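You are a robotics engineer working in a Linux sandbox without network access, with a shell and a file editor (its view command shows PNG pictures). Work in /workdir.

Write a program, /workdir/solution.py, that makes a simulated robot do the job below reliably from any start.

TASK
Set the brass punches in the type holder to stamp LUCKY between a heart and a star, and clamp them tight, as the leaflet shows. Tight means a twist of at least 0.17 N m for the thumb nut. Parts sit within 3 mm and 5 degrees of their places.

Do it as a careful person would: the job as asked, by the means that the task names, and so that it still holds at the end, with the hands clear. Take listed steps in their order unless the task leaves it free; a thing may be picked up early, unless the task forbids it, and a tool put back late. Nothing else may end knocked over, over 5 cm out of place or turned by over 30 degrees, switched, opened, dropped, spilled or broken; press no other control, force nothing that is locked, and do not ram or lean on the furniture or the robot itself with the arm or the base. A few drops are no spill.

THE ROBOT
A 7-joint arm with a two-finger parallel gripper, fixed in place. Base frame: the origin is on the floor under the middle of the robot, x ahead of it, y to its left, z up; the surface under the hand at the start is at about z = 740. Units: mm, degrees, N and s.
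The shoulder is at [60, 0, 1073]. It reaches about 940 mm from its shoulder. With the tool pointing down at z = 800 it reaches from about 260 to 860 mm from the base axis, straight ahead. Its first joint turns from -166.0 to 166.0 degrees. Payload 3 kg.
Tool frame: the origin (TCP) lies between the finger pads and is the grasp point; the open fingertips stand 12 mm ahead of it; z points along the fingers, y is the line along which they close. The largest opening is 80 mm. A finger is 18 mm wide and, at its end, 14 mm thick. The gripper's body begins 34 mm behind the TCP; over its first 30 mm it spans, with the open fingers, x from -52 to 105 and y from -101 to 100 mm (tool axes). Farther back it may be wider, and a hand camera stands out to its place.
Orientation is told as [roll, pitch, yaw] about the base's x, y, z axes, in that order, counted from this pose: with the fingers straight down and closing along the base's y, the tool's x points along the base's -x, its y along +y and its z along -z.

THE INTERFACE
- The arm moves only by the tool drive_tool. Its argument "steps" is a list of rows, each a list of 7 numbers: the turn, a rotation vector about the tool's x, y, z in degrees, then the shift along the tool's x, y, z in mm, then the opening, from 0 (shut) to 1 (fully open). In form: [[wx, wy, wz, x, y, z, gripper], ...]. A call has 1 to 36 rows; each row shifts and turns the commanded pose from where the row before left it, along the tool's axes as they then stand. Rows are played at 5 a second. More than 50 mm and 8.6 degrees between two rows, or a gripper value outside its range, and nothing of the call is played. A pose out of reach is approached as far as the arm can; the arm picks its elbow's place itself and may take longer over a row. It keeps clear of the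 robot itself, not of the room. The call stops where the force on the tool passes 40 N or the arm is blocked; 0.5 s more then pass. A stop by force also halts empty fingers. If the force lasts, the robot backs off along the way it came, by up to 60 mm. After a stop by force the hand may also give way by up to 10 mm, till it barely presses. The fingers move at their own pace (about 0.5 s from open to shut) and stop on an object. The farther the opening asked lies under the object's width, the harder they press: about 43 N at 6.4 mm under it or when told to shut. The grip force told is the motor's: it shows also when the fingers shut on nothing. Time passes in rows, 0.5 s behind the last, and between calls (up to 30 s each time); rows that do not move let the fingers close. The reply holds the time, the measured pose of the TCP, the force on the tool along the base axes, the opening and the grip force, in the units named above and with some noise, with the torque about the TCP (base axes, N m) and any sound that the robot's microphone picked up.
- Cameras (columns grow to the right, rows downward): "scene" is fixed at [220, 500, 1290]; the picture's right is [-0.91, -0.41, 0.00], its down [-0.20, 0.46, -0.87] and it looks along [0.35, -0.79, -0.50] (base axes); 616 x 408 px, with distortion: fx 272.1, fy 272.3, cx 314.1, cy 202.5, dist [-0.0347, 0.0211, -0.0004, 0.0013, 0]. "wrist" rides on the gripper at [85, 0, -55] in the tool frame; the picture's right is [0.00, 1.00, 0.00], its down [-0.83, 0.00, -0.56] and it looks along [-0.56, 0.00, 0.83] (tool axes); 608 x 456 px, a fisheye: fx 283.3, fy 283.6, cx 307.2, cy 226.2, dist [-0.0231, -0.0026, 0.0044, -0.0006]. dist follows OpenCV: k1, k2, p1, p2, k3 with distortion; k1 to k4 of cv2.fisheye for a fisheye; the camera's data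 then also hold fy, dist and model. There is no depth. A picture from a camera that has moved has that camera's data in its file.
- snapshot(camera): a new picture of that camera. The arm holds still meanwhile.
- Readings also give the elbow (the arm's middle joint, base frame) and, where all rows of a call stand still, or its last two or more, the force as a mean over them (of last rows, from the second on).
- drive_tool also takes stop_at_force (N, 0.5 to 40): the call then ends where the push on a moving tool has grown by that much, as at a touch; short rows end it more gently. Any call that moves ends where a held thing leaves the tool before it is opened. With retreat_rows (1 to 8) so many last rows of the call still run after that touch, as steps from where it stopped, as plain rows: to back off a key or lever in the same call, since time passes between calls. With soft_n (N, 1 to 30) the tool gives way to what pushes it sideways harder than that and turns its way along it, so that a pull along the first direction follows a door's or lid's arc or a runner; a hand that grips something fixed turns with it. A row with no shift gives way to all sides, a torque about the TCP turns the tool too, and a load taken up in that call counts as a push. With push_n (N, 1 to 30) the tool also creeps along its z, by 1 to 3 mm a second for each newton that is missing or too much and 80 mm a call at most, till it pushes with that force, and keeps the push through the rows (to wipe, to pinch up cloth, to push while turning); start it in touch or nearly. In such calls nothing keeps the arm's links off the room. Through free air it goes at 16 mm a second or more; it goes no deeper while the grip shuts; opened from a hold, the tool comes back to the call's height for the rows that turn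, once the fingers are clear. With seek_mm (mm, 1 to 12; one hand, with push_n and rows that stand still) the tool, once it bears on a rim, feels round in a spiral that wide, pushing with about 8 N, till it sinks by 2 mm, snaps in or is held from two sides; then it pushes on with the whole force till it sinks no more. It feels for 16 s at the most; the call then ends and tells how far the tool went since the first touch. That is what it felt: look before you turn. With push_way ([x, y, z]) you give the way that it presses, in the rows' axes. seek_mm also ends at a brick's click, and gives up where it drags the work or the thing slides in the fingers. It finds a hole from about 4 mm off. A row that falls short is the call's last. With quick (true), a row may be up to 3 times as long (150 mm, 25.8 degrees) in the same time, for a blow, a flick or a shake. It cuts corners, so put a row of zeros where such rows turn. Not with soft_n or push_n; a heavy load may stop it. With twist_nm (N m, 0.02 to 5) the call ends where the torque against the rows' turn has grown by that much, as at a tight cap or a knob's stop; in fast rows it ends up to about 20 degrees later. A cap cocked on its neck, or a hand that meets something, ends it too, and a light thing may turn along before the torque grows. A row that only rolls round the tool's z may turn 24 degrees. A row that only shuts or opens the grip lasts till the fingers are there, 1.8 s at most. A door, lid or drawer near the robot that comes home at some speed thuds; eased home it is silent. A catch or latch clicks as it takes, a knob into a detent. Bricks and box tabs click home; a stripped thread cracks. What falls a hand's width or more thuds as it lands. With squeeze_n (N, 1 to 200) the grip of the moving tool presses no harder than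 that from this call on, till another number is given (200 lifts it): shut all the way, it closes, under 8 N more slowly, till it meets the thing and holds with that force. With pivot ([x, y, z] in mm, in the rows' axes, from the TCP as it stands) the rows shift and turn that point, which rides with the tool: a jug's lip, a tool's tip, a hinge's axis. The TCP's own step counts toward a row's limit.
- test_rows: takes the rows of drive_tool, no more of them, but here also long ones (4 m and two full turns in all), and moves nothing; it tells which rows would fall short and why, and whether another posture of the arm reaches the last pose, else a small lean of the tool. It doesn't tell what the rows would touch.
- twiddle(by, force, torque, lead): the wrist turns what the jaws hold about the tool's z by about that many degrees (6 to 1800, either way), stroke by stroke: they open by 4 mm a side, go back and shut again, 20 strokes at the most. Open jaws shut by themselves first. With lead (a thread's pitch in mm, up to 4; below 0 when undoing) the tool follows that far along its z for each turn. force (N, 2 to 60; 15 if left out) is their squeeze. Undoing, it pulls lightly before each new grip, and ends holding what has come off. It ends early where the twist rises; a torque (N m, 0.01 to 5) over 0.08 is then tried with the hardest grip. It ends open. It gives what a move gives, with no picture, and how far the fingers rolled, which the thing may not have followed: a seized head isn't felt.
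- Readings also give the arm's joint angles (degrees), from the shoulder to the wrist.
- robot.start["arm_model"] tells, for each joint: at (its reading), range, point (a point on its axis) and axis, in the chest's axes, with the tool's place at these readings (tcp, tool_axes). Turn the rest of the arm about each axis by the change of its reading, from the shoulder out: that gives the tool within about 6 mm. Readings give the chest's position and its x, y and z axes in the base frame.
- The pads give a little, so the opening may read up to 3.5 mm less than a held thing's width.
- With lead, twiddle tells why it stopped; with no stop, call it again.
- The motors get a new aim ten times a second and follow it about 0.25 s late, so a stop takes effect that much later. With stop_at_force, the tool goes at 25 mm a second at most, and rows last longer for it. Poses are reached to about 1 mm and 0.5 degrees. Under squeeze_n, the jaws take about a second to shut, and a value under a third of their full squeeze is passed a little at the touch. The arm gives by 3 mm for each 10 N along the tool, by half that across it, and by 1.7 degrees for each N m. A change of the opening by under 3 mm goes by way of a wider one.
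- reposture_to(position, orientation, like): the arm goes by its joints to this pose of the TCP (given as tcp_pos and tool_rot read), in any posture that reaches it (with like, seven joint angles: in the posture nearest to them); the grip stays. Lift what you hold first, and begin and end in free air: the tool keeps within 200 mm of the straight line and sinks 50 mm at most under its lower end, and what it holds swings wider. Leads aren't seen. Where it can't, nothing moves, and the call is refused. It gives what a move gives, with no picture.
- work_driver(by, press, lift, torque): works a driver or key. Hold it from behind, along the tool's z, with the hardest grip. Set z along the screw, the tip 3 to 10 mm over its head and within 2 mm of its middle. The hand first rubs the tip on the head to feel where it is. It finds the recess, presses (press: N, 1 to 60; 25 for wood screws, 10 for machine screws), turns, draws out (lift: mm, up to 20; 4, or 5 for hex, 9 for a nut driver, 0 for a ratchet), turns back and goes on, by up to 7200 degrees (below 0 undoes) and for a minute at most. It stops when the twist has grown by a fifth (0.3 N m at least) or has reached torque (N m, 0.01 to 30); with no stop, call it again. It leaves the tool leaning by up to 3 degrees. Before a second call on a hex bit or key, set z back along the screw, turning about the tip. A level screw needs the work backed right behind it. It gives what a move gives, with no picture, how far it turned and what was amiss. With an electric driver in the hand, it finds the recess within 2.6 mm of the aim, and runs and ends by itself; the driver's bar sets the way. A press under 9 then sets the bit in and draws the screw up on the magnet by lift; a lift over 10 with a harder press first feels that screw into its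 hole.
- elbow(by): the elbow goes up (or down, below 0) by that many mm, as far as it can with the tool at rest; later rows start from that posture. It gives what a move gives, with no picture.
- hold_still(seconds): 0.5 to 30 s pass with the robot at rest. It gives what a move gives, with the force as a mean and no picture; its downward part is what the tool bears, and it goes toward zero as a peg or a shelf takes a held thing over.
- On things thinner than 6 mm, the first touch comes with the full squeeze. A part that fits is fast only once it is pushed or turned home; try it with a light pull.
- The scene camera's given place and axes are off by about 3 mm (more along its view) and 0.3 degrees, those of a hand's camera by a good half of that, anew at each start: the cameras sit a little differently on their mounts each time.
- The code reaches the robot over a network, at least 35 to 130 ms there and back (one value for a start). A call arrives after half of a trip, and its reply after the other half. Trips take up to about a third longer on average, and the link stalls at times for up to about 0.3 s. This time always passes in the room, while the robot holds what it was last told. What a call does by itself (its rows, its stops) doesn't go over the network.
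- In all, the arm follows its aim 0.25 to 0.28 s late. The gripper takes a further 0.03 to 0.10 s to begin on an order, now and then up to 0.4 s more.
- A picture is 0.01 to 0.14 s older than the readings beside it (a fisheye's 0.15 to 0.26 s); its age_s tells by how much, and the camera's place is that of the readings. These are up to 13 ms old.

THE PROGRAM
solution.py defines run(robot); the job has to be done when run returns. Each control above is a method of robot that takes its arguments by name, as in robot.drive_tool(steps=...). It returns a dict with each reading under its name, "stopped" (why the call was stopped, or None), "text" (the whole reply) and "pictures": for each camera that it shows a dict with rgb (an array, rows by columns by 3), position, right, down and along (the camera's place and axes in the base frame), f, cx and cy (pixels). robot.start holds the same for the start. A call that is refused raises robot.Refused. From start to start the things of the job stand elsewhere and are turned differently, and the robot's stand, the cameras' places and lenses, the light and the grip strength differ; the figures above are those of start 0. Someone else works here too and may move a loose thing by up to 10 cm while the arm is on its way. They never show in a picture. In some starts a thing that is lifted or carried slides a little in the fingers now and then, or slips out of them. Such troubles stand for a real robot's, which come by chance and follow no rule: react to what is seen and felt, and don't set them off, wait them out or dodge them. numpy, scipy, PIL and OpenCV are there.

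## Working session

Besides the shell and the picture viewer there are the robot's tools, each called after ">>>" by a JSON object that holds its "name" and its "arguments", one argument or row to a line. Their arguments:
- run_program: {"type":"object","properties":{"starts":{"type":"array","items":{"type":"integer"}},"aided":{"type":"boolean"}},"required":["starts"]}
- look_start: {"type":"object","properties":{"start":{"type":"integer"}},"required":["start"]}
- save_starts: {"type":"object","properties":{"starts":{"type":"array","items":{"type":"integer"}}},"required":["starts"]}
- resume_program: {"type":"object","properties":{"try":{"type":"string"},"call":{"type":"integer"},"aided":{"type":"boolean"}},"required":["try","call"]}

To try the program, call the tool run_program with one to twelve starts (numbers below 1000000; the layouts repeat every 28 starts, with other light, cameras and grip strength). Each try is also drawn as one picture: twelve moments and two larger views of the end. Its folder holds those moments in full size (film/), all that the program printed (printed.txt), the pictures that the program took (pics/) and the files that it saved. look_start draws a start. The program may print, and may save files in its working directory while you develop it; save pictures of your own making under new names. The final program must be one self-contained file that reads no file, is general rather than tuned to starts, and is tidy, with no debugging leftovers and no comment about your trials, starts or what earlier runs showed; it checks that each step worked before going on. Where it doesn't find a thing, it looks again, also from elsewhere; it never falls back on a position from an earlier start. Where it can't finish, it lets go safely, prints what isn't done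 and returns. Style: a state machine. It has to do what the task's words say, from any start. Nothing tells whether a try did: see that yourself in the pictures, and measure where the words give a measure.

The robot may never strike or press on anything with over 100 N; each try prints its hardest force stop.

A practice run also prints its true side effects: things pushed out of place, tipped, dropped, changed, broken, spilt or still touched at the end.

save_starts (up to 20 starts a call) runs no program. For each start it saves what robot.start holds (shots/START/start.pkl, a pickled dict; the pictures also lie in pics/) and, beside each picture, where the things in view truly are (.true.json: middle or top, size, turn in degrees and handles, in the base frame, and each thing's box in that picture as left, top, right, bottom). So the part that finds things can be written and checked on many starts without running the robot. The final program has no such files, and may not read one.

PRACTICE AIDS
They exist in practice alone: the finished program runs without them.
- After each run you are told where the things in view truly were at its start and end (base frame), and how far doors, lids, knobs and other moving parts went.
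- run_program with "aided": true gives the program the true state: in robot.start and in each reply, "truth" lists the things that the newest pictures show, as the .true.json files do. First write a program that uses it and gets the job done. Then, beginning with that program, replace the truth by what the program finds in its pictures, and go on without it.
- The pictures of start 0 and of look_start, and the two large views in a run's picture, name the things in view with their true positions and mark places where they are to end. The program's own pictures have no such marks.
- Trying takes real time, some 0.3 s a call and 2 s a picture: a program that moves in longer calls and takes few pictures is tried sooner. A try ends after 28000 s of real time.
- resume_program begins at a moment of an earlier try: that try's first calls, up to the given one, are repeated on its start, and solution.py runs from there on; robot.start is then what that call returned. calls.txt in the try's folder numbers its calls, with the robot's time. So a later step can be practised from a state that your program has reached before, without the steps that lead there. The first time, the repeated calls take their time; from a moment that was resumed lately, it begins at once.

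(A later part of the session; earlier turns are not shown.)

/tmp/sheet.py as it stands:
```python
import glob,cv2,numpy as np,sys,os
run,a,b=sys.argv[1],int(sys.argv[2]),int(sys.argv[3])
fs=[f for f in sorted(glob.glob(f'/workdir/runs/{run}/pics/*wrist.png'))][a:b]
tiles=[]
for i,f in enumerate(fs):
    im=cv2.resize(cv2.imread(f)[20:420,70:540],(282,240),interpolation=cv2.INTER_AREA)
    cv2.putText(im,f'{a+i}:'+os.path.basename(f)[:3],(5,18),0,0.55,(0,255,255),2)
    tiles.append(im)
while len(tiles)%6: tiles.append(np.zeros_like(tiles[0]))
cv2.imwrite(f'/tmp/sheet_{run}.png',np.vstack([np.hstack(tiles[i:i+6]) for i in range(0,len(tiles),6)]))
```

View /tmp/sheet_031_start107.png

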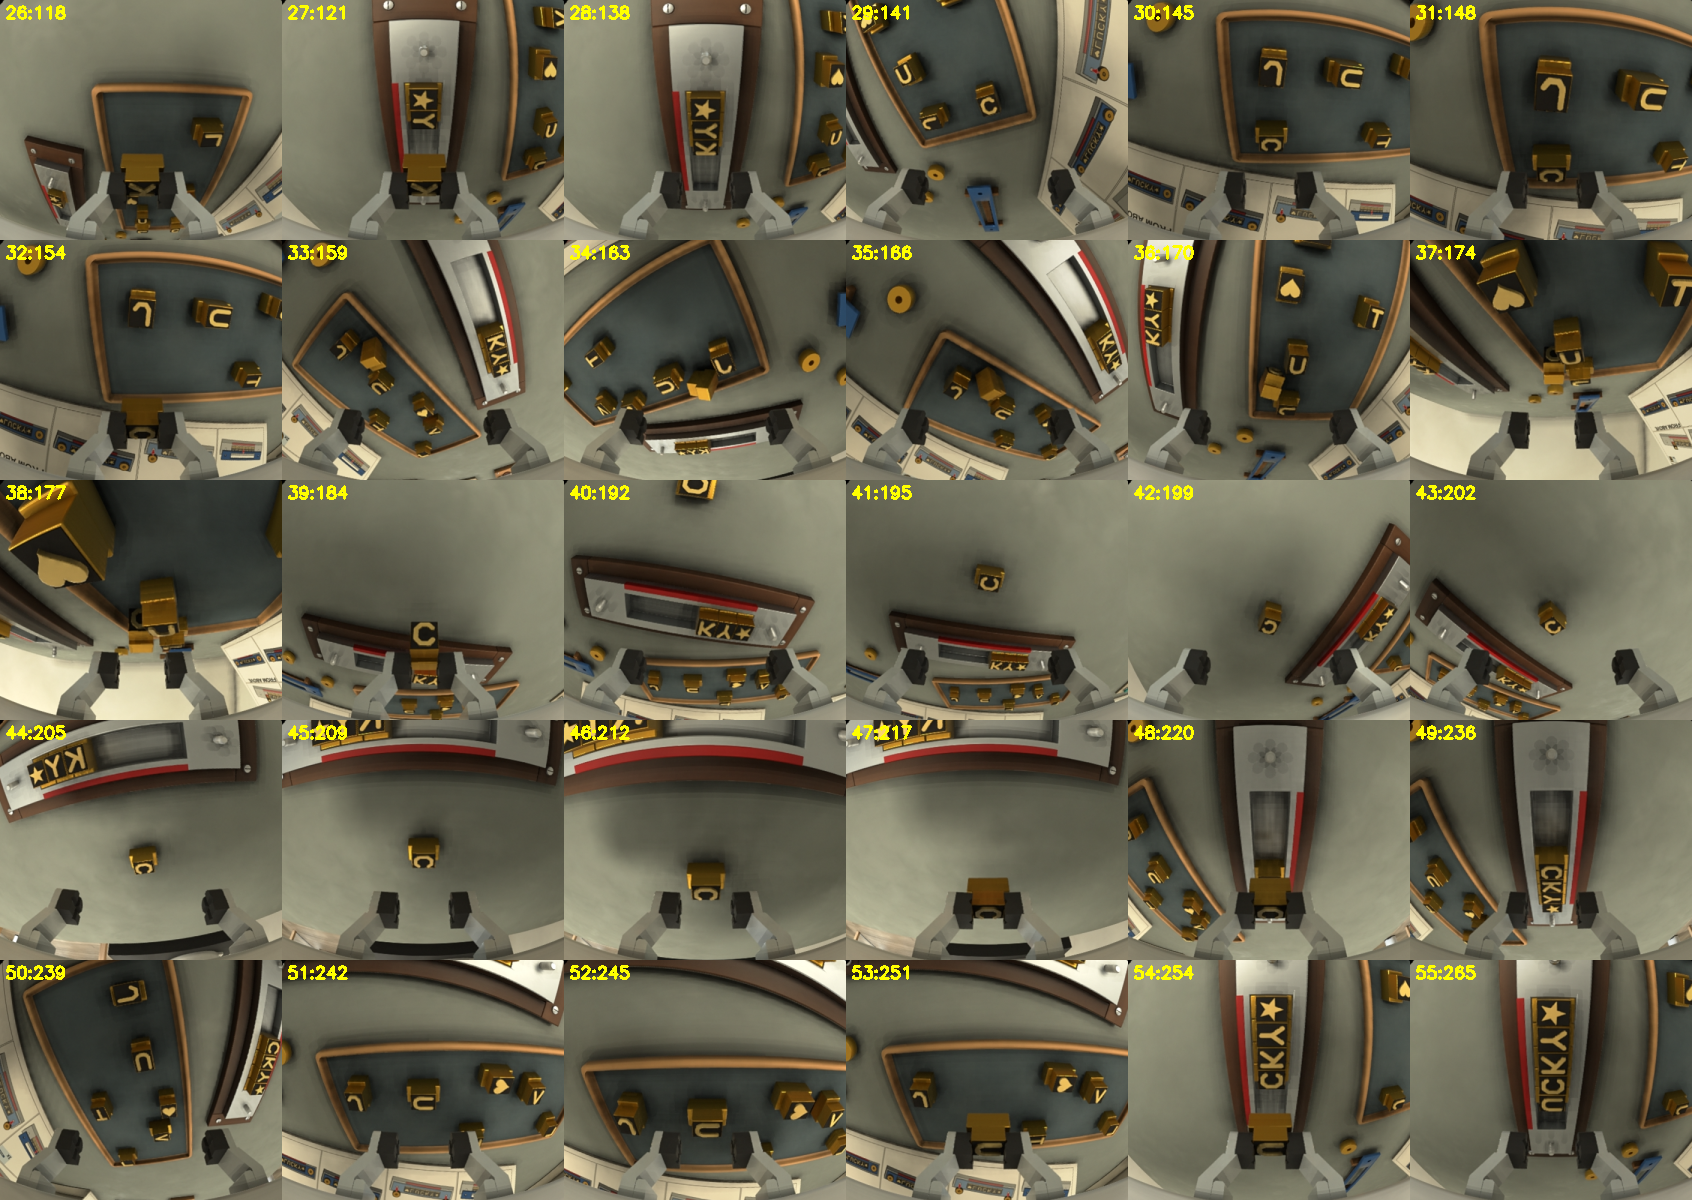

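View /tmp/sheet_031_start100.png

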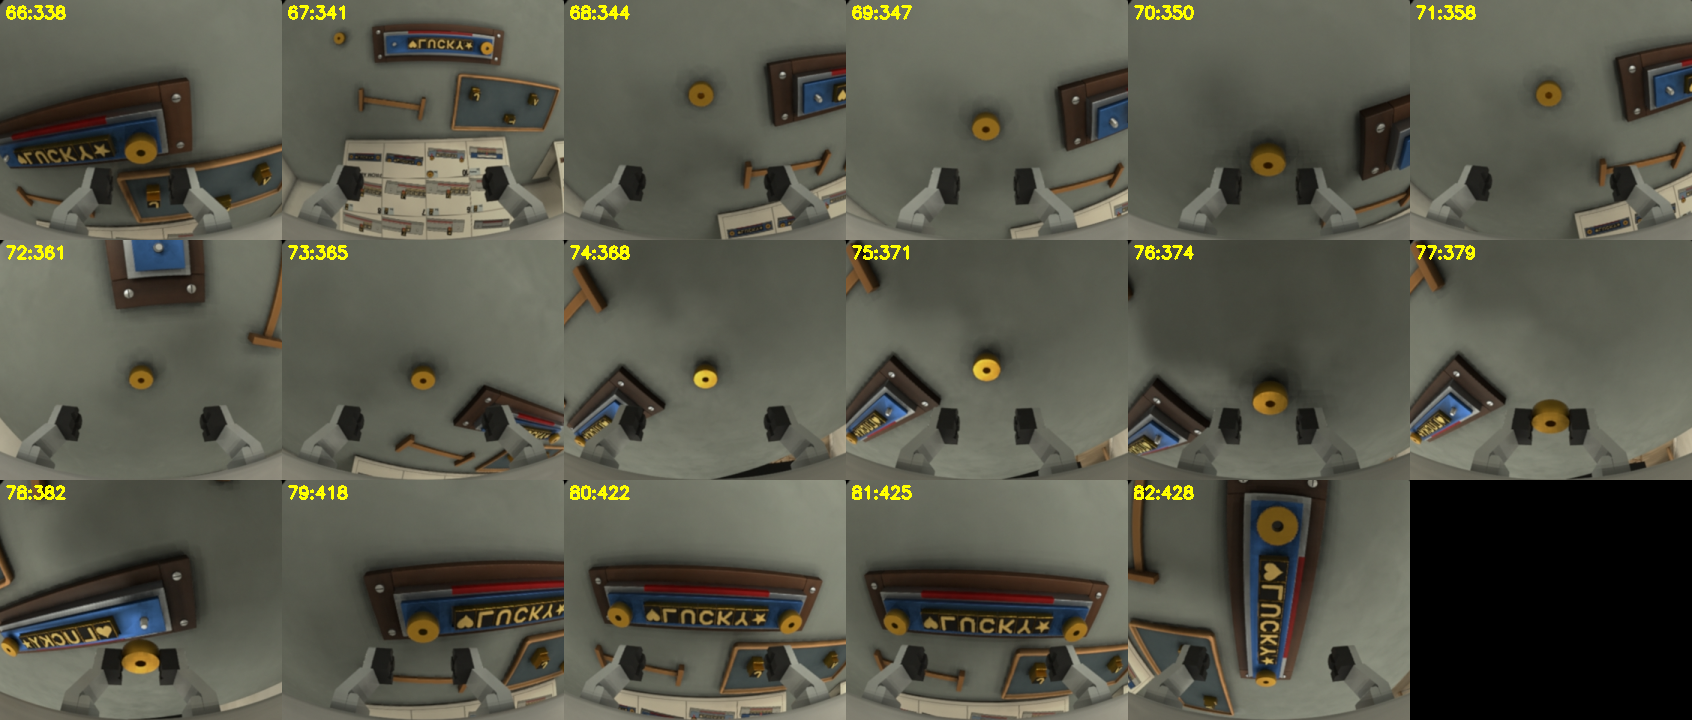

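View /tmp/sheet_031_start106.png

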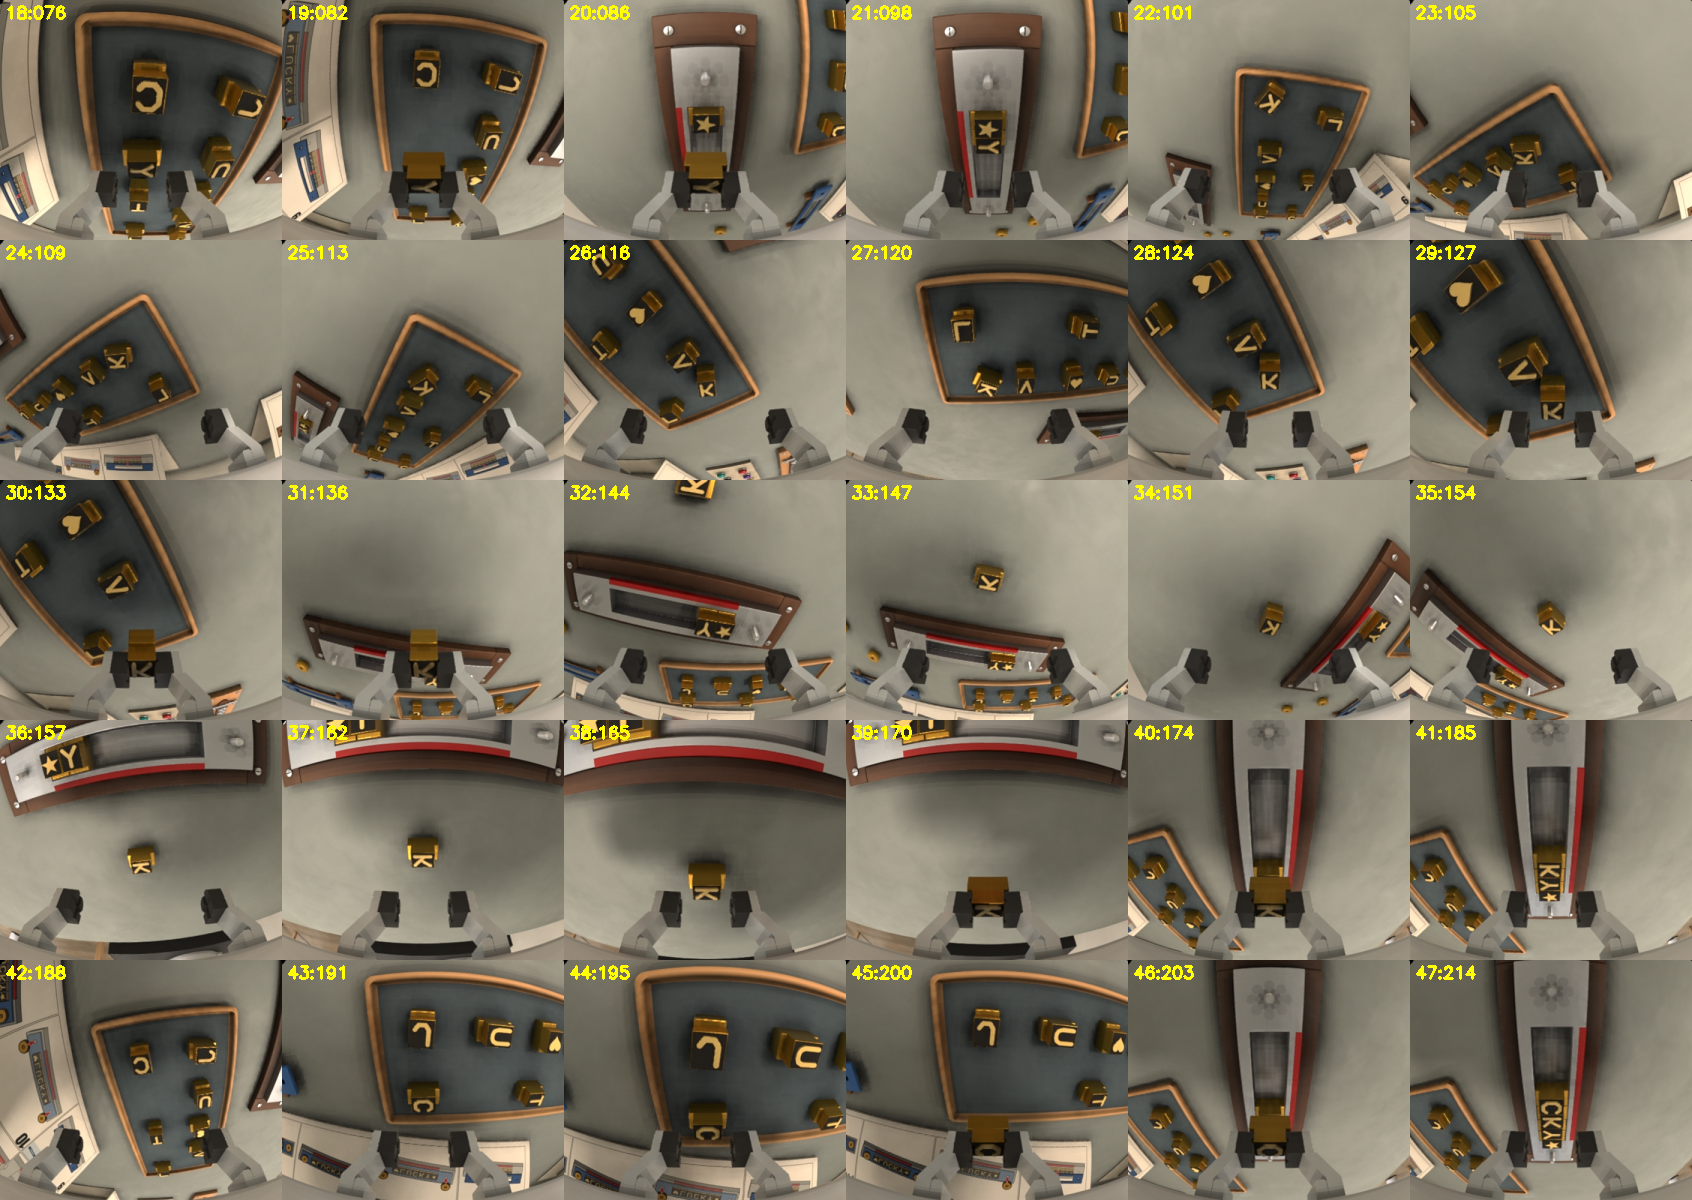

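>>> {"name": "run_program", "arguments": {
  "starts": [112,113,114,115,116,117,118,119,120,121,122,123]
}}

```text
start 112: the program ran to its end; ended at 783 s after 333 calls; force stops 0; side effects: none; picture: runs/032_start112/film.png
truly, at the start (base frame, mm): star punch middle [751.0, 158.0, 756.0], turned -75.0 degrees; letter y punch middle [760.0, 67.0, 756.0], turned 92.0 degrees; letter k punch middle [706.0, 221.0, 756.0], turned -91.0 degrees; letter c punch middle [759.0, 16.0, 756.0], turned 179.0 degrees; letter u punch middle [704.0, 68.0, 756.0], turned -1.0 degrees; letter l punch middle [762.0, 220.0, 756.0], turned 89.0 degrees; heart punch middle [705.0, 119.0, 756.0], turned -87.0 degrees; keeper plate middle [726.0, -162.0, 754.0], turned -84.0 degrees; thumb nut middle [514.0, 222.0, 747.0], turned -24.0 degrees; thumb nut middle [525.0, -220.0, 747.0], turned 124.0 degrees; type holder middle [570.0, 40.0, 756.0], turned -90.0 degrees
truly, at the end (base frame, mm): star punch middle [570.0, 89.0, 760.0], turned -90.0 degrees; letter y punch middle [570.0, 73.0, 760.0], turned -90.0 degrees; letter k punch middle [570.0, 56.0, 760.0], turned -90.0 degrees; letter c punch middle [570.0, 40.0, 760.0], turned -90.0 degrees; letter u punch middle [570.0, 24.0, 760.0], turned -90.0 degrees; letter l punch middle [570.0, 8.0, 760.0], turned -90.0 degrees; heart punch middle [569.0, -8.0, 760.0], turned -90.0 degrees; keeper plate middle [569.0, 40.0, 762.0], turned -90.0 degrees; thumb nut middle [570.0, 120.0, 772.0], turned 88.0 degrees; thumb nut middle [570.0, -40.0, 772.0], turned -91.0 degrees; type holder middle [570.0, 40.0, 756.0], turned -90.0 degrees; letter j punch middle [703.0, 17.0, 756.0], turned -96.0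 degrees; type tray middle [733.0, 118.0, 745.0], turned -91.0 degrees; letter t punch middle [761.0, 118.0, 756.0], turned -1.0 degrees; letter v punch middle [706.0, 170.0, 756.0], turned 89.0 degrees; keeper rest middle [726.0, -162.0, 746.0], turned -84.0 degrees
The row is set and both nuts are tight.

start 113: the program ran to its end; ended at 780 s after 334 calls; force stops 0; side effects: none; picture: runs/032_start113/film.png
truly, at the start (base frame, mm): star punch middle [738.0, 160.0, 756.0], turned 101.0 degrees; letter y punch middle [730.0, 63.0, 756.0], turned 99.0 degrees; letter k punch middle [657.0, 209.0, 756.0], turned -84.0 degrees; letter c punch middle [736.0, 13.0, 756.0], turned -174.0 degrees; letter u punch middle [674.0, 57.0, 756.0], turned 6.0 degrees; letter l punch middle [713.0, 215.0, 756.0], turned 96.0 degrees; heart punch middle [667.0, 122.0, 756.0], turned -57.0 degrees; keeper plate middle [735.0, -164.0, 754.0], turned -96.0 degrees; thumb nut middle [642.0, -363.0, 747.0], turned 131.0 degrees; thumb nut middle [476.0, -184.0, 747.0], turned -154.0 degrees; type holder middle [570.0, -10.0, 756.0], turned -90.0 degrees; letter j punch middle [680.0, 6.0, 756.0], turned -89.0 degrees; letter v punch middle [663.0, 158.0, 756.0], turned 96.0 degrees; type tray middle [697.0, 111.0, 745.0], turned -84.0 degrees; letter t punch middle [724.0, 114.0, 756.0], turned 6.0 degrees; keeper rest middle [735.0, -164.0, 746.0], turned -96.0 degrees
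truly, at the end (base frame, mm): star punch middle [570.0, 39.0, 760.0], turned -90.0 degrees; letter y punch middle [570.0, 23.0, 760.0], turned -90.0 degrees; letter k punch middle [570.0, 7.0, 760.0], turned -90.0 degrees; letter c punch middle [570.0, -9.0, 760.0], turned -90.0 degrees; letter u punch middle [570.0, -25.0, 760.0], turned -90.0 degrees; letter l punch middle [570.0, -41.0, 760.0], turned -90.0 degrees; heart punch middle [570.0, -57.0, 760.0], turned -90.0 degrees; keeper plate middle [570.0, -10.0, 762.0], turned -90.0 degrees; thumb nut middle [570.0, 71.0, 772.0], turned -63.0 degrees; thumb nut middle [570.0, -89.0, 772.0], turned -25.0 degrees; type holder middle [570.0, -9.0, 756.0], turned -90.0 degrees; letter j punch middle [680.0, 6.0, 756.0], turned -89.0 degrees; keeper rest middle [735.0, -164.0, 746.0], turned -96.0 degrees; type tray middle [697.0, 111.0, 745.0], turned -84.0 degrees; letter t punch middle [724.0, 114.0, 756.0], turned 6.0 degrees; letter v punch middle [663.0, 158.0, 756.0], turned 96.0 degrees
The row is set and both nuts are tight.

start 114: the program ran to its end; ended at 776 s after 331 calls; force stops 0; side effects: none; picture: runs/032_start114/film.png
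truly, at the start (base frame, mm): star punch middle [419.0, 701.0, 756.0], turned 59.0 degrees; letter y punch middle [483.0, 631.0, 756.0], turned 145.0 degrees; letter k punch middle [328.0, 682.0, 756.0], turned -38.0 degrees; letter c punch middle [523.0, 600.0, 756.0], turned -128.0 degrees; letter u punch middle [465.0, 587.0, 756.0], turned -175.0 degrees; letter l punch middle [360.0, 750.0, 756.0], turned -36.0 degrees; heart punch middle [408.0, 619.0, 756.0], turned -34.0 degrees; keeper plate middle [674.0, 486.0, 754.0], turned -39.0 degrees; thumb nut middle [543.0, 308.0, 747.0], turned 35.0 degrees; thumb nut middle [547.0, 434.0, 747.0], turned 38.0 degrees; type holder middle [410.0, 467.0, 756.0], turned -45.0 degrees; letter j punch middle [488.0, 556.0, 756.0], turned -43.0 degrees; letter v punch middle [368.0, 651.0, 756.0], turned 142.0 degrees; type tray middle [425.0, 641.0, 745.0], turned -38.0 degrees; letter t punch middle [443.0, 663.0, 756.0], turned 52.0 degrees
truly, at the end (base frame, mm): star punch middle [376.0, 500.0, 760.0], turned -45.0 degrees; letter y punch middle [388.0, 489.0, 760.0], turned -45.0 degrees; letter k punch middle [399.0, 478.0, 760.0], turned -45.0 degrees; letter c punch middle [410.0, 466.0, 760.0], turned -45.0 degrees; letter u punch middle [421.0, 455.0, 760.0], turned -45.0 degrees; letter l punch middle [433.0, 443.0, 760.0], turned -45.0 degrees; heart punch middle [444.0, 432.0, 760.0], turned -45.0 degrees; keeper plate middle [410.0, 466.0, 762.0], turned -45.0 degrees; thumb nut middle [354.0, 523.0, 772.0], turned -159.0 degrees; thumb nut middle [467.0, 410.0, 772.0], turned 170.0 degrees; type holder middle [410.0, 466.0, 756.0], turned -45.0 degrees; letter j punch middle [488.0, 556.0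, 756.0], turned -43.0 degrees; type tray middle [425.0, 641.0, 745.0], turned -38.0 degrees; letter t punch middle [443.0, 663.0, 756.0], turned 52.0 degrees; letter v punch middle [368.0, 651.0, 756.0], turned 142.0 degrees; keeper rest middle [674.0, 486.0, 746.0], turned -39.0 degrees
The row is set and both nuts are tight.

start 115: the program ran to its end; ended at 886 s after 385 calls; force stops 0; side effects: none; picture: runs/032_start115/film.png
truly, at the start (base frame, mm): star punch middle [408.0, 722.0, 756.0], turned -50.0 degrees; letter y punch middle [481.0, 651.0, 756.0], turned 139.0 degrees; letter k punch middle [320.0, 720.0, 756.0], turned 173.0 degrees; letter c punch middle [518.0, 615.0, 756.0], turned -134.0 degrees; letter u punch middle [442.0, 611.0, 756.0], turned 46.0 degrees; letter l punch middle [371.0, 757.0, 756.0], turned 136.0 degrees; heart punch middle [405.0, 646.0, 756.0], turned -40.0 degrees; keeper plate middle [665.0, 417.0, 754.0], turned -22.0 degrees; thumb nut middle [377.0, 573.0, 747.0], turned -125.0 degrees; thumb nut middle [398.0, 368.0, 747.0], turned -158.0 degrees; type holder middle [375.0, 502.0, 756.0], turned -45.0 degrees; letter v punch middle [369.0, 682.0, 756.0], turned 136.0 degrees; letter j punch middle [479.0, 575.0, 756.0], turned -49.0 degrees
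truly, at the end (base frame, mm): star punch middle [340.0, 537.0, 760.0], turned -45.0 degrees; letter y punch middle [352.0, 526.0, 760.0], turned -45.0 degrees; letter k punch middle [363.0, 514.0, 760.0], turned -45.0 degrees; letter c punch middle [374.0, 503.0, 760.0], turned -45.0 degrees; letter u punch middle [385.0, 491.0, 760.0], turned -45.0 degrees; letter l punch middle [397.0, 480.0, 760.0], turned -45.0 degrees; heart punch middle [408.0, 469.0, 760.0], turned -45.0 degrees; keeper plate middle [374.0, 502.0, 762.0], turned -45.0 degrees; thumb nut middle [318.0, 559.0, 772.0], turned 24.0 degrees; thumb nut middle [431.0, 445.0, 772.0], turned -23.0 degrees; type holder middle [374.0, 502.0, 756.0], turned -45.0 degrees; letter j punch middle [479.0, 575.0, 756.0], turned -49.0 degrees; type tray middle [425.0, 666.0, 745.0], turned -44.0 degrees; letter t punch middle [444.0, 686.0, 756.0], turned 46.0 degrees; letter v punch middle [369.0, 682.0, 756.0], turned 136.0 degrees; leaflet middle [576.0, 788.0, 873.0], turned -42.0 degrees
Y, verify: it doesn't sit in its place
The row is set and both nuts are tight.

start 116: the program ran to its end; ended at 976 s after 453 calls; force stops 0; side effects: none; picture: runs/032_start116/film.png
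truly, at the start (base frame, mm): star punch middle [388.0, 723.0, 756.0], turned 47.0 degrees; letter y punch middle [458.0, 630.0, 756.0], turned 138.0 degrees; letter k punch middle [310.0, 699.0, 756.0], turned -45.0 degrees; letter c punch middle [509.0, 605.0, 756.0], turned -81.0 degrees; letter u punch middle [418.0, 591.0, 756.0], turned 45.0 degrees; letter l punch middle [350.0, 739.0, 756.0], turned 135.0 degrees; heart punch middle [395.0, 642.0, 756.0], turned 128.0 degrees; keeper plate middle [638.0, 472.0, 754.0], turned -41.0 degrees; thumb nut middle [349.0, 404.0, 747.0], turned -48.0 degrees; thumb nut middle [509.0, 365.0, 747.0], turned 135.0 degrees; type holder middle [375.0, 502.0, 756.0], turned -45.0 degrees; letter j punch middle [454.0, 555.0, 756.0], turned -50.0 degrees; letter v punch middle [346.0, 663.0, 756.0], turned 135.0 degrees; type tray middle [402.0, 647.0, 745.0], turned -45.0 degrees; letter t punch middle [422.0, 666.0, 756.0], turned 45.0 degrees
truly, at the end (base frame, mm): star punch middle [341.0, 536.0, 760.0], turned -45.0 degrees; letter y punch middle [352.0, 524.0, 760.0], turned -45.0 degrees; letter k punch middle [364.0, 513.0, 760.0], turned -45.0 degrees; letter c punch middle [375.0, 501.0, 760.0], turned -45.0 degrees; letter u punch middle [387.0, 490.0, 760.0], turned -45.0 degrees; letter l punch middle [398.0, 479.0, 760.0], turned -45.0 degrees; heart punch middle [409.0, 467.0, 760.0], turned -45.0 degrees; keeper plate middle [375.0, 502.0, 762.0], turned -45.0 degrees; thumb nut middle [431.0, 445.0, 772.0], turned 76.0 degrees; thumb nut middle [319.0, 559.0, 772.0], turned -65.0 degrees; letter j punch middle [454.0, 555.0, 756.0], turned -50.0 degrees; type holder middle [375.0, 502.0, 756.0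], turned -45.0 degrees; letter t punch middle [422.0, 667.0, 756.0], turned 44.0 degrees; type tray middle [402.0, 647.0, 745.0], turned -45.0 degrees; letter v punch middle [346.0, 663.0, 756.0], turned 135.0 degrees; keeper rest middle [638.0, 472.0, 746.0], turned -41.0 degrees
star, approach: it doesn't lie as it seemed to
star, pick: the hand met something
The row is set and both nuts are tight.

start 117: the program ran to its end; ended at 747 s after 331 calls; force stops 0; side effects: none; picture: runs/032_start117/film.png
truly, at the start (base frame, mm): star punch middle [432.0, 650.0, 756.0], turned -48.0 degrees; letter y punch middle [508.0, 581.0, 756.0], turned 141.0 degrees; letter k punch middle [357.0, 642.0, 756.0], turned -42.0 degrees; letter c punch middle [550.0, 560.0, 756.0], turned 161.0 degrees; letter u punch middle [472.0, 514.0, 756.0], turned -54.0 degrees; letter l punch middle [394.0, 684.0, 756.0], turned 138.0 degrees; heart punch middle [433.0, 574.0, 756.0], turned -38.0 degrees; keeper plate middle [722.0, 348.0, 754.0], turned -14.0 degrees; thumb nut middle [481.0, 301.0, 747.0], turned -105.0 degrees; thumb nut middle [587.0, 401.0, 747.0], turned 40.0 degrees; type holder middle [445.0, 431.0, 756.0], turned -45.0 degrees; letter v punch middle [395.0, 608.0, 756.0], turned 138.0 degrees; letter j punch middle [509.0, 506.0, 756.0], turned -47.0 degrees; type tray middle [452.0, 595.0, 745.0], turned -42.0 degrees; letter t punch middle [470.0, 616.0, 756.0], turned 48.0 degrees
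truly, at the end (base frame, mm): star punch middle [411.0, 466.0, 760.0], turned -45.0 degrees; letter y punch middle [422.0, 454.0, 760.0], turned -45.0 degrees; letter k punch middle [433.0, 443.0, 760.0], turned -45.0 degrees; letter c punch middle [445.0, 432.0, 760.0], turned -45.0 degrees; letter u punch middle [456.0, 420.0, 760.0], turned -45.0 degrees; letter l punch middle [467.0, 409.0, 760.0], turned -45.0 degrees; heart punch middle [479.0, 397.0, 760.0], turned -45.0 degrees; keeper plate middle [445.0, 431.0, 762.0], turned -45.0 degrees; thumb nut middle [502.0, 375.0, 772.0], turned 22.0 degrees; thumb nut middle [389.0, 488.0, 772.0], turned -170.0 degrees; letter j punch middle [509.0, 506.0, 756.0], turned -47.0 degrees; type holder middle [445.0, 431.0, 756.0], turned -45.0 degrees; letter t punch middle [470.0, 616.0, 756.0], turned 48.0 degrees; type tray middle [452.0, 595.0, 745.0], turned -42.0 degrees; letter v punch middle [395.0, 608.0, 756.0], turned 138.0 degrees; leaflet middle [705.0, 647.0, 873.0], turned -50.0 degrees
The row is set and both nuts are tight.

start 118: the program ran to its end; ended at 789 s after 336 calls; force stops 0; side effects: none; picture: runs/032_start118/film.png
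truly, at the start (base frame, mm): star punch middle [396.0, 704.0, 756.0], turned -54.0 degrees; letter y punch middle [464.0, 628.0, 756.0], turned 135.0 degrees; letter k punch middle [320.0, 704.0, 756.0], turned -48.0 degrees; letter c punch middle [511.0, 603.0, 756.0], turned 25.0 degrees; letter u punch middle [427.0, 604.0, 756.0], turned 77.0 degrees; letter l punch middle [361.0, 741.0, 756.0], turned 132.0 degrees; heart punch middle [388.0, 628.0, 756.0], turned -44.0 degrees; keeper plate middle [627.0, 450.0, 754.0], turned -36.0 degrees; thumb nut middle [546.0, 338.0, 747.0], turned 159.0 degrees; thumb nut middle [530.0, 454.0, 747.0], turned -43.0 degrees; type holder middle [410.0, 467.0, 756.0], turned -45.0 degrees
truly, at the end (base frame, mm): star punch middle [377.0, 501.0, 760.0], turned -45.0 degrees; letter y punch middle [388.0, 489.0, 760.0], turned -45.0 degrees; letter k punch middle [399.0, 478.0, 760.0], turned -45.0 degrees; letter c punch middle [410.0, 467.0, 760.0], turned -45.0 degrees; letter u punch middle [422.0, 455.0, 760.0], turned -45.0 degrees; letter l punch middle [433.0, 444.0, 760.0], turned -45.0 degrees; heart punch middle [445.0, 432.0, 760.0], turned -45.0 degrees; keeper plate middle [410.0, 466.0, 762.0], turned -45.0 degrees; thumb nut middle [354.0, 523.0, 772.0], turned -47.0 degrees; thumb nut middle [467.0, 410.0, 772.0], turned 87.0 degrees; letter j punch middle [457.0, 553.0, 756.0], turned -53.0 degrees; type holder middle [410.0, 466.0, 756.0], turned -45.0 degrees; keeper rest middle [627.0, 450.0, 746.0], turned -36.0 degrees; letter t punch middle [430.0, 666.0, 756.0], turned 42.0 degrees; type tray middle [409.0, 647.0, 745.0], turned -48.0 degrees; letter v punch middle [354.0, 666.0, 756.0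], turned 132.0 degrees
The row is set and both nuts are tight.

start 119: the program ran to its end; ended at 1115 s after 486 calls; force stops 0; side effects: none; picture: runs/032_start119/film.png
truly, at the start (base frame, mm): star punch middle [324.0, 791.0, 756.0], turned -121.0 degrees; letter y punch middle [386.0, 716.0, 756.0], turned 141.0 degrees; letter k punch middle [235.0, 777.0, 756.0], turned -42.0 degrees; letter c punch middle [435.0, 683.0, 756.0], turned -114.0 degrees; letter u punch middle [348.0, 675.0, 756.0], turned 48.0 degrees; letter l punch middle [272.0, 819.0, 756.0], turned 138.0 degrees; heart punch middle [310.0, 709.0, 756.0], turned -38.0 degrees; keeper plate middle [572.0, 542.0, 754.0], turned -52.0 degrees; thumb nut middle [385.0, 364.0, 747.0], turned 171.0 degrees; thumb nut middle [436.0, 575.0, 747.0], turned -118.0 degrees; type holder middle [304.0, 573.0, 756.0], turned -45.0 degrees; letter v punch middle [272.0, 743.0, 756.0], turned 138.0 degrees; letter j punch middle [386.0, 641.0, 756.0], turned -47.0 degrees; type tray middle [329.0, 730.0, 745.0], turned -42.0 degrees; letter t punch middle [348.0, 750.0, 756.0], turned 48.0 degrees
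truly, at the end (base frame, mm): star punch middle [271.0, 607.0, 760.0], turned -45.0 degrees; letter y punch middle [282.0, 595.0, 760.0], turned -45.0 degrees; letter k punch middle [293.0, 584.0, 760.0], turned -45.0 degrees; letter c punch middle [305.0, 572.0, 760.0], turned -45.0 degrees; letter u punch middle [316.0, 561.0, 760.0], turned -45.0 degrees; letter l punch middle [327.0, 549.0, 760.0], turned -45.0 degrees; heart punch middle [338.0, 538.0, 760.0], turned -45.0 degrees; keeper plate middle [304.0, 572.0, 762.0], turned -45.0 degrees; thumb nut middle [248.0, 629.0, 772.0], turned 56.0 degrees; thumb nut middle [361.0, 516.0, 772.0], turned 25.0 degrees; letter j punch middle [386.0, 641.0, 756.0], turned -47.0 degrees; type holder middle [304.0, 573.0, 756.0], turned -45.0 degrees; letter t punch middle [348.0, 750.0, 756.0], turned 48.0 degrees; type tray middle [329.0, 730.0, 745.0], turned -42.0 degrees; letter v punch middle [272.0, 743.0, 756.0], turned 138.0 degrees; leaflet middle [558.0, 778.0, 873.0], turned -45.0 degrees
L, park: the fingers are empty
left nut, approach: it doesn't lie as it seemed to
left nut, set_nut: it doesn't go in
The row is set and both nuts are tight.

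start 120: the program ran to its end; ended at 838 s after 362 calls; force stops 0; side effects: none; picture: runs/032_start120/film.png
truly, at the start (base frame, mm): star punch middle [430.0, 716.0, 756.0], turned 77.0 degrees; letter y punch middle [488.0, 641.0, 756.0], turned 138.0 degrees; letter k punch middle [340.0, 710.0, 756.0], turned -45.0 degrees; letter c punch middle [524.0, 604.0, 756.0], turned -135.0 degrees; letter u punch middle [448.0, 601.0, 756.0], turned 45.0 degrees; letter l punch middle [396.0, 741.0, 756.0], turned -81.0 degrees; heart punch middle [412.0, 637.0, 756.0], turned -41.0 degrees; keeper plate middle [646.0, 497.0, 754.0], turned -51.0 degrees; thumb nut middle [617.0, 279.0, 747.0], turned -62.0 degrees; thumb nut middle [550.0, 356.0, 747.0], turned -143.0 degrees; type holder middle [375.0, 502.0, 756.0], turned -45.0 degrees; letter v punch middle [376.0, 674.0, 756.0], turned 135.0 degrees
truly, at the end (base frame, mm): star punch middle [341.0, 536.0, 760.0], turned -45.0 degrees; letter y punch middle [353.0, 525.0, 760.0], turned -45.0 degrees; letter k punch middle [364.0, 513.0, 760.0], turned -45.0 degrees; letter c punch middle [375.0, 502.0, 760.0], turned -45.0 degrees; letter u punch middle [387.0, 490.0, 760.0], turned -45.0 degrees; letter l punch middle [398.0, 479.0, 760.0], turned -45.0 degrees; heart punch middle [409.0, 468.0, 760.0], turned -45.0 degrees; keeper plate middle [375.0, 502.0, 762.0], turned -45.0 degrees; thumb nut middle [318.0, 559.0, 772.0], turned 117.0 degrees; thumb nut middle [431.0, 446.0, 772.0], turned 5.0 degrees; type holder middle [375.0, 502.0, 756.0], turned -45.0 degrees; letter j punch middle [484.0, 565.0, 756.0], turned -50.0 degrees; type tray middle [432.0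, 657.0, 745.0], turned -45.0 degrees; letter t punch middle [452.0, 677.0, 756.0], turned 45.0 degrees; letter v punch middle [376.0, 674.0, 756.0], turned 135.0 degrees; keeper rest middle [646.0, 497.0, 746.0], turned -51.0 degrees
star, approach: it doesn't lie as it seemed to
The row is set and both nuts are tight.

start 121: the program ran to its end; ended at 827 s after 371 calls; force stops 0; side effects: none; picture: runs/032_start121/film.png
truly, at the start (base frame, mm): star punch middle [765.0, 366.0, 756.0], turned -95.0 degrees; letter y punch middle [749.0, 274.0, 756.0], turned -164.0 degrees; letter k punch middle [708.0, 416.0, 756.0], turned -89.0 degrees; letter c punch middle [767.0, 213.0, 756.0], turned -179.0 degrees; letter u punch middle [710.0, 263.0, 756.0], turned 1.0 degrees; letter l punch middle [764.0, 417.0, 756.0], turned 91.0 degrees; heart punch middle [710.0, 314.0, 756.0], turned -85.0 degrees; keeper plate middle [740.0, -37.0, 754.0], turned -87.0 degrees; thumb nut middle [653.0, 101.0, 747.0], turned 66.0 degrees; thumb nut middle [562.0, -1.0, 747.0], turned -13.0 degrees
truly, at the end (base frame, mm): star punch middle [571.0, 238.0, 760.0], turned -90.0 degrees; letter y punch middle [571.0, 222.0, 760.0], turned -90.0 degrees; letter k punch middle [570.0, 206.0, 760.0], turned -90.0 degrees; letter c punch middle [570.0, 190.0, 760.0], turned -90.0 degrees; letter u punch middle [570.0, 174.0, 760.0], turned -90.0 degrees; letter l punch middle [570.0, 158.0, 760.0], turned -90.0 degrees; heart punch middle [570.0, 141.0, 760.0], turned -90.0 degrees; keeper plate middle [570.0, 189.0, 762.0], turned -90.0 degrees; thumb nut middle [570.0, 110.0, 772.0], turned -153.0 degrees; thumb nut middle [570.0,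 270.0, 772.0], turned 166.0 degrees; type holder middle [570.0, 190.0, 756.0], turned -90.0 degrees; letter j punch middle [711.0, 212.0, 756.0], turned -94.0 degrees; type tray middle [738.0, 314.0, 745.0], turned -89.0 degrees; letter t punch middle [766.0, 315.0, 756.0], turned 1.0 degrees; letter v punch middle [709.0, 365.0, 756.0], turned 91.0 degrees; leaflet middle [919.0, 190.0, 873.0], turned -90.0 degrees
The row is set and both nuts are tight.

start 122: the program ran to its end; ended at 779 s after 335 calls; force stops 0; side effects: none; picture: runs/032_start122/film.png
truly, at the start (base frame, mm): star punch middle [339.0, 748.0, 756.0], turned -46.0 degrees; letter y punch middle [417.0, 682.0, 756.0], turned 143.0 degrees; letter k punch middle [264.0, 738.0, 756.0], turned -40.0 degrees; letter c punch middle [456.0, 650.0, 756.0], turned -130.0 degrees; letter u punch middle [381.0, 639.0, 756.0], turned 50.0 degrees; letter l punch middle [300.0, 781.0, 756.0], turned 140.0 degrees; heart punch middle [333.0, 654.0, 756.0], turned 67.0 degrees; keeper plate middle [670.0, 478.0, 754.0], turned -44.0 degrees; thumb nut middle [510.0, 574.0, 747.0], turned 29.0 degrees; thumb nut middle [616.0, 436.0, 747.0], turned 107.0 degrees; type holder middle [375.0, 502.0, 756.0], turned -45.0 degrees
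truly, at the end (base frame, mm): star punch middle [341.0, 535.0, 760.0], turned -45.0 degrees; letter y punch middle [352.0, 524.0, 760.0], turned -45.0 degrees; letter k punch middle [364.0, 513.0, 760.0], turned -45.0 degrees; letter c punch middle [375.0, 501.0, 760.0], turned -45.0 degrees; letter u punch middle [387.0, 490.0, 760.0], turned -45.0 degrees; letter l punch middle [398.0, 479.0, 760.0], turned -45.0 degrees; heart punch middle [409.0, 467.0, 760.0], turned -45.0 degrees; keeper plate middle [375.0, 501.0, 762.0], turned -45.0 degrees; thumb nut middle [431.0, 445.0, 772.0], turned 153.0 degrees; thumb nut middle [318.0, 558.0, 772.0], turned -87.0 degrees; type holder middle [375.0, 502.0, 756.0], turned -45.0 degrees; letter j punch middle [421.0, 607.0, 756.0], turned -45.0 degrees; type tray middle [360.0, 694.0, 745.0], turned -40.0 degrees; letter t punch middle [378.0, 715.0, 756.0], turned 50.0 degrees; letter v punch middle [303.0, 705.0, 756.0], turned 140.0 degrees; leaflet middle [572.0, 786.0, 873.0], turned -45.0 degrees
The row is set and both nuts are tight.

start 123: the program ran to its end; ended at 799 s after 354 calls; force stops 0; side effects: none; picture: runs/032_start123/film.png
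truly, at the start (base frame, mm): star punch middle [736.0, 189.0, 756.0], turned -100.0 degrees; letter y punch middle [719.0, 86.0, 756.0], turned -12.0 degrees; letter k punch middle [684.0, 244.0, 756.0], turned -94.0 degrees; letter c punch middle [725.0, 37.0, 756.0], turned 176.0 degrees; letter u punch middle [673.0, 92.0, 756.0], turned -4.0 degrees; letter l punch middle [740.0, 240.0, 756.0], turned 86.0 degrees; heart punch middle [661.0, 149.0, 756.0], turned 117.0 degrees; keeper plate middle [651.0, -169.0, 754.0], turned -90.0 degrees; thumb nut middle [491.0, -25.0, 747.0], turned -133.0 degrees; thumb nut middle [636.0, -42.0, 747.0], turned -88.0 degrees; type holder middle [570.0, 40.0, 756.0], turned -90.0 degrees; letter j punch middle [669.0, 41.0, 756.0], turned -99.0 degrees; letter v punch middle [680.0, 193.0, 756.0], turned 86.0 degrees; type tray middle [705.0, 141.0, 745.0], turned -94.0 degrees; letter t punch middle [733.0, 139.0, 756.0], turned -4.0 degrees
truly, at the end (base frame, mm): star punch middle [570.0, 89.0, 760.0], turned -90.0 degrees; letter y punch middle [570.0, 73.0, 760.0], turned -90.0 degrees; letter k punch middle [570.0, 57.0, 760.0], turned -90.0 degrees; letter c punch middle [570.0, 41.0, 760.0], turned -90.0 degrees; letter u punch middle [570.0, 25.0, 760.0], turned -90.0 degrees; letter l punch middle [570.0, 8.0, 760.0], turned -90.0 degrees; heart punch middle [569.0, -8.0, 760.0], turned -90.0 degrees; keeper plate middle [570.0, 40.0, 762.0], turned -90.0 degrees; thumb nut middle [570.0, 121.0, 772.0], turned 8.0 degrees; thumb nut middle [570.0, -39.0, 772.0], turned 39.0 degrees; letter j punch middle [669.0, 41.0, 756.0], turned -99.0 degrees; type holder middle [570.0, 41.0, 756.0], turned -90.0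 degrees; letter t punch middle [733.0, 138.0, 756.0], turned -4.0 degrees; type tray middle [705.0, 141.0, 745.0], turned -94.0 degrees; letter v punch middle [680.0, 193.0, 756.0], turned 86.0 degrees; keeper rest middle [651.0, -169.0, 746.0], turned -90.0 degrees
K, pick: the fingers are empty
The row is set and both nuts are tight.
```

```bash
cd /workdir && for s in 112 113 114 115 116 117 118 119 120 121 122 123; do echo -n "$s:$(ls runs/032_start$s/pics/*wrist.png | wc -l) "; done; python /tmp/sheet.py 032_start115 15 39; python /tmp/sheet.py 032_start116 8 44; python /tmp/sheet.py 032_start119 42 72; cp /tmp/sheet_032_start119.png /tmp/s119a.png; python /tmp/sheet.py 032_start119 72 108
```

```text
112:77 113:78 114:77 115:89 116:105 117:77 118:76 119:99 120:83 121:87 122:77 123:83 
```

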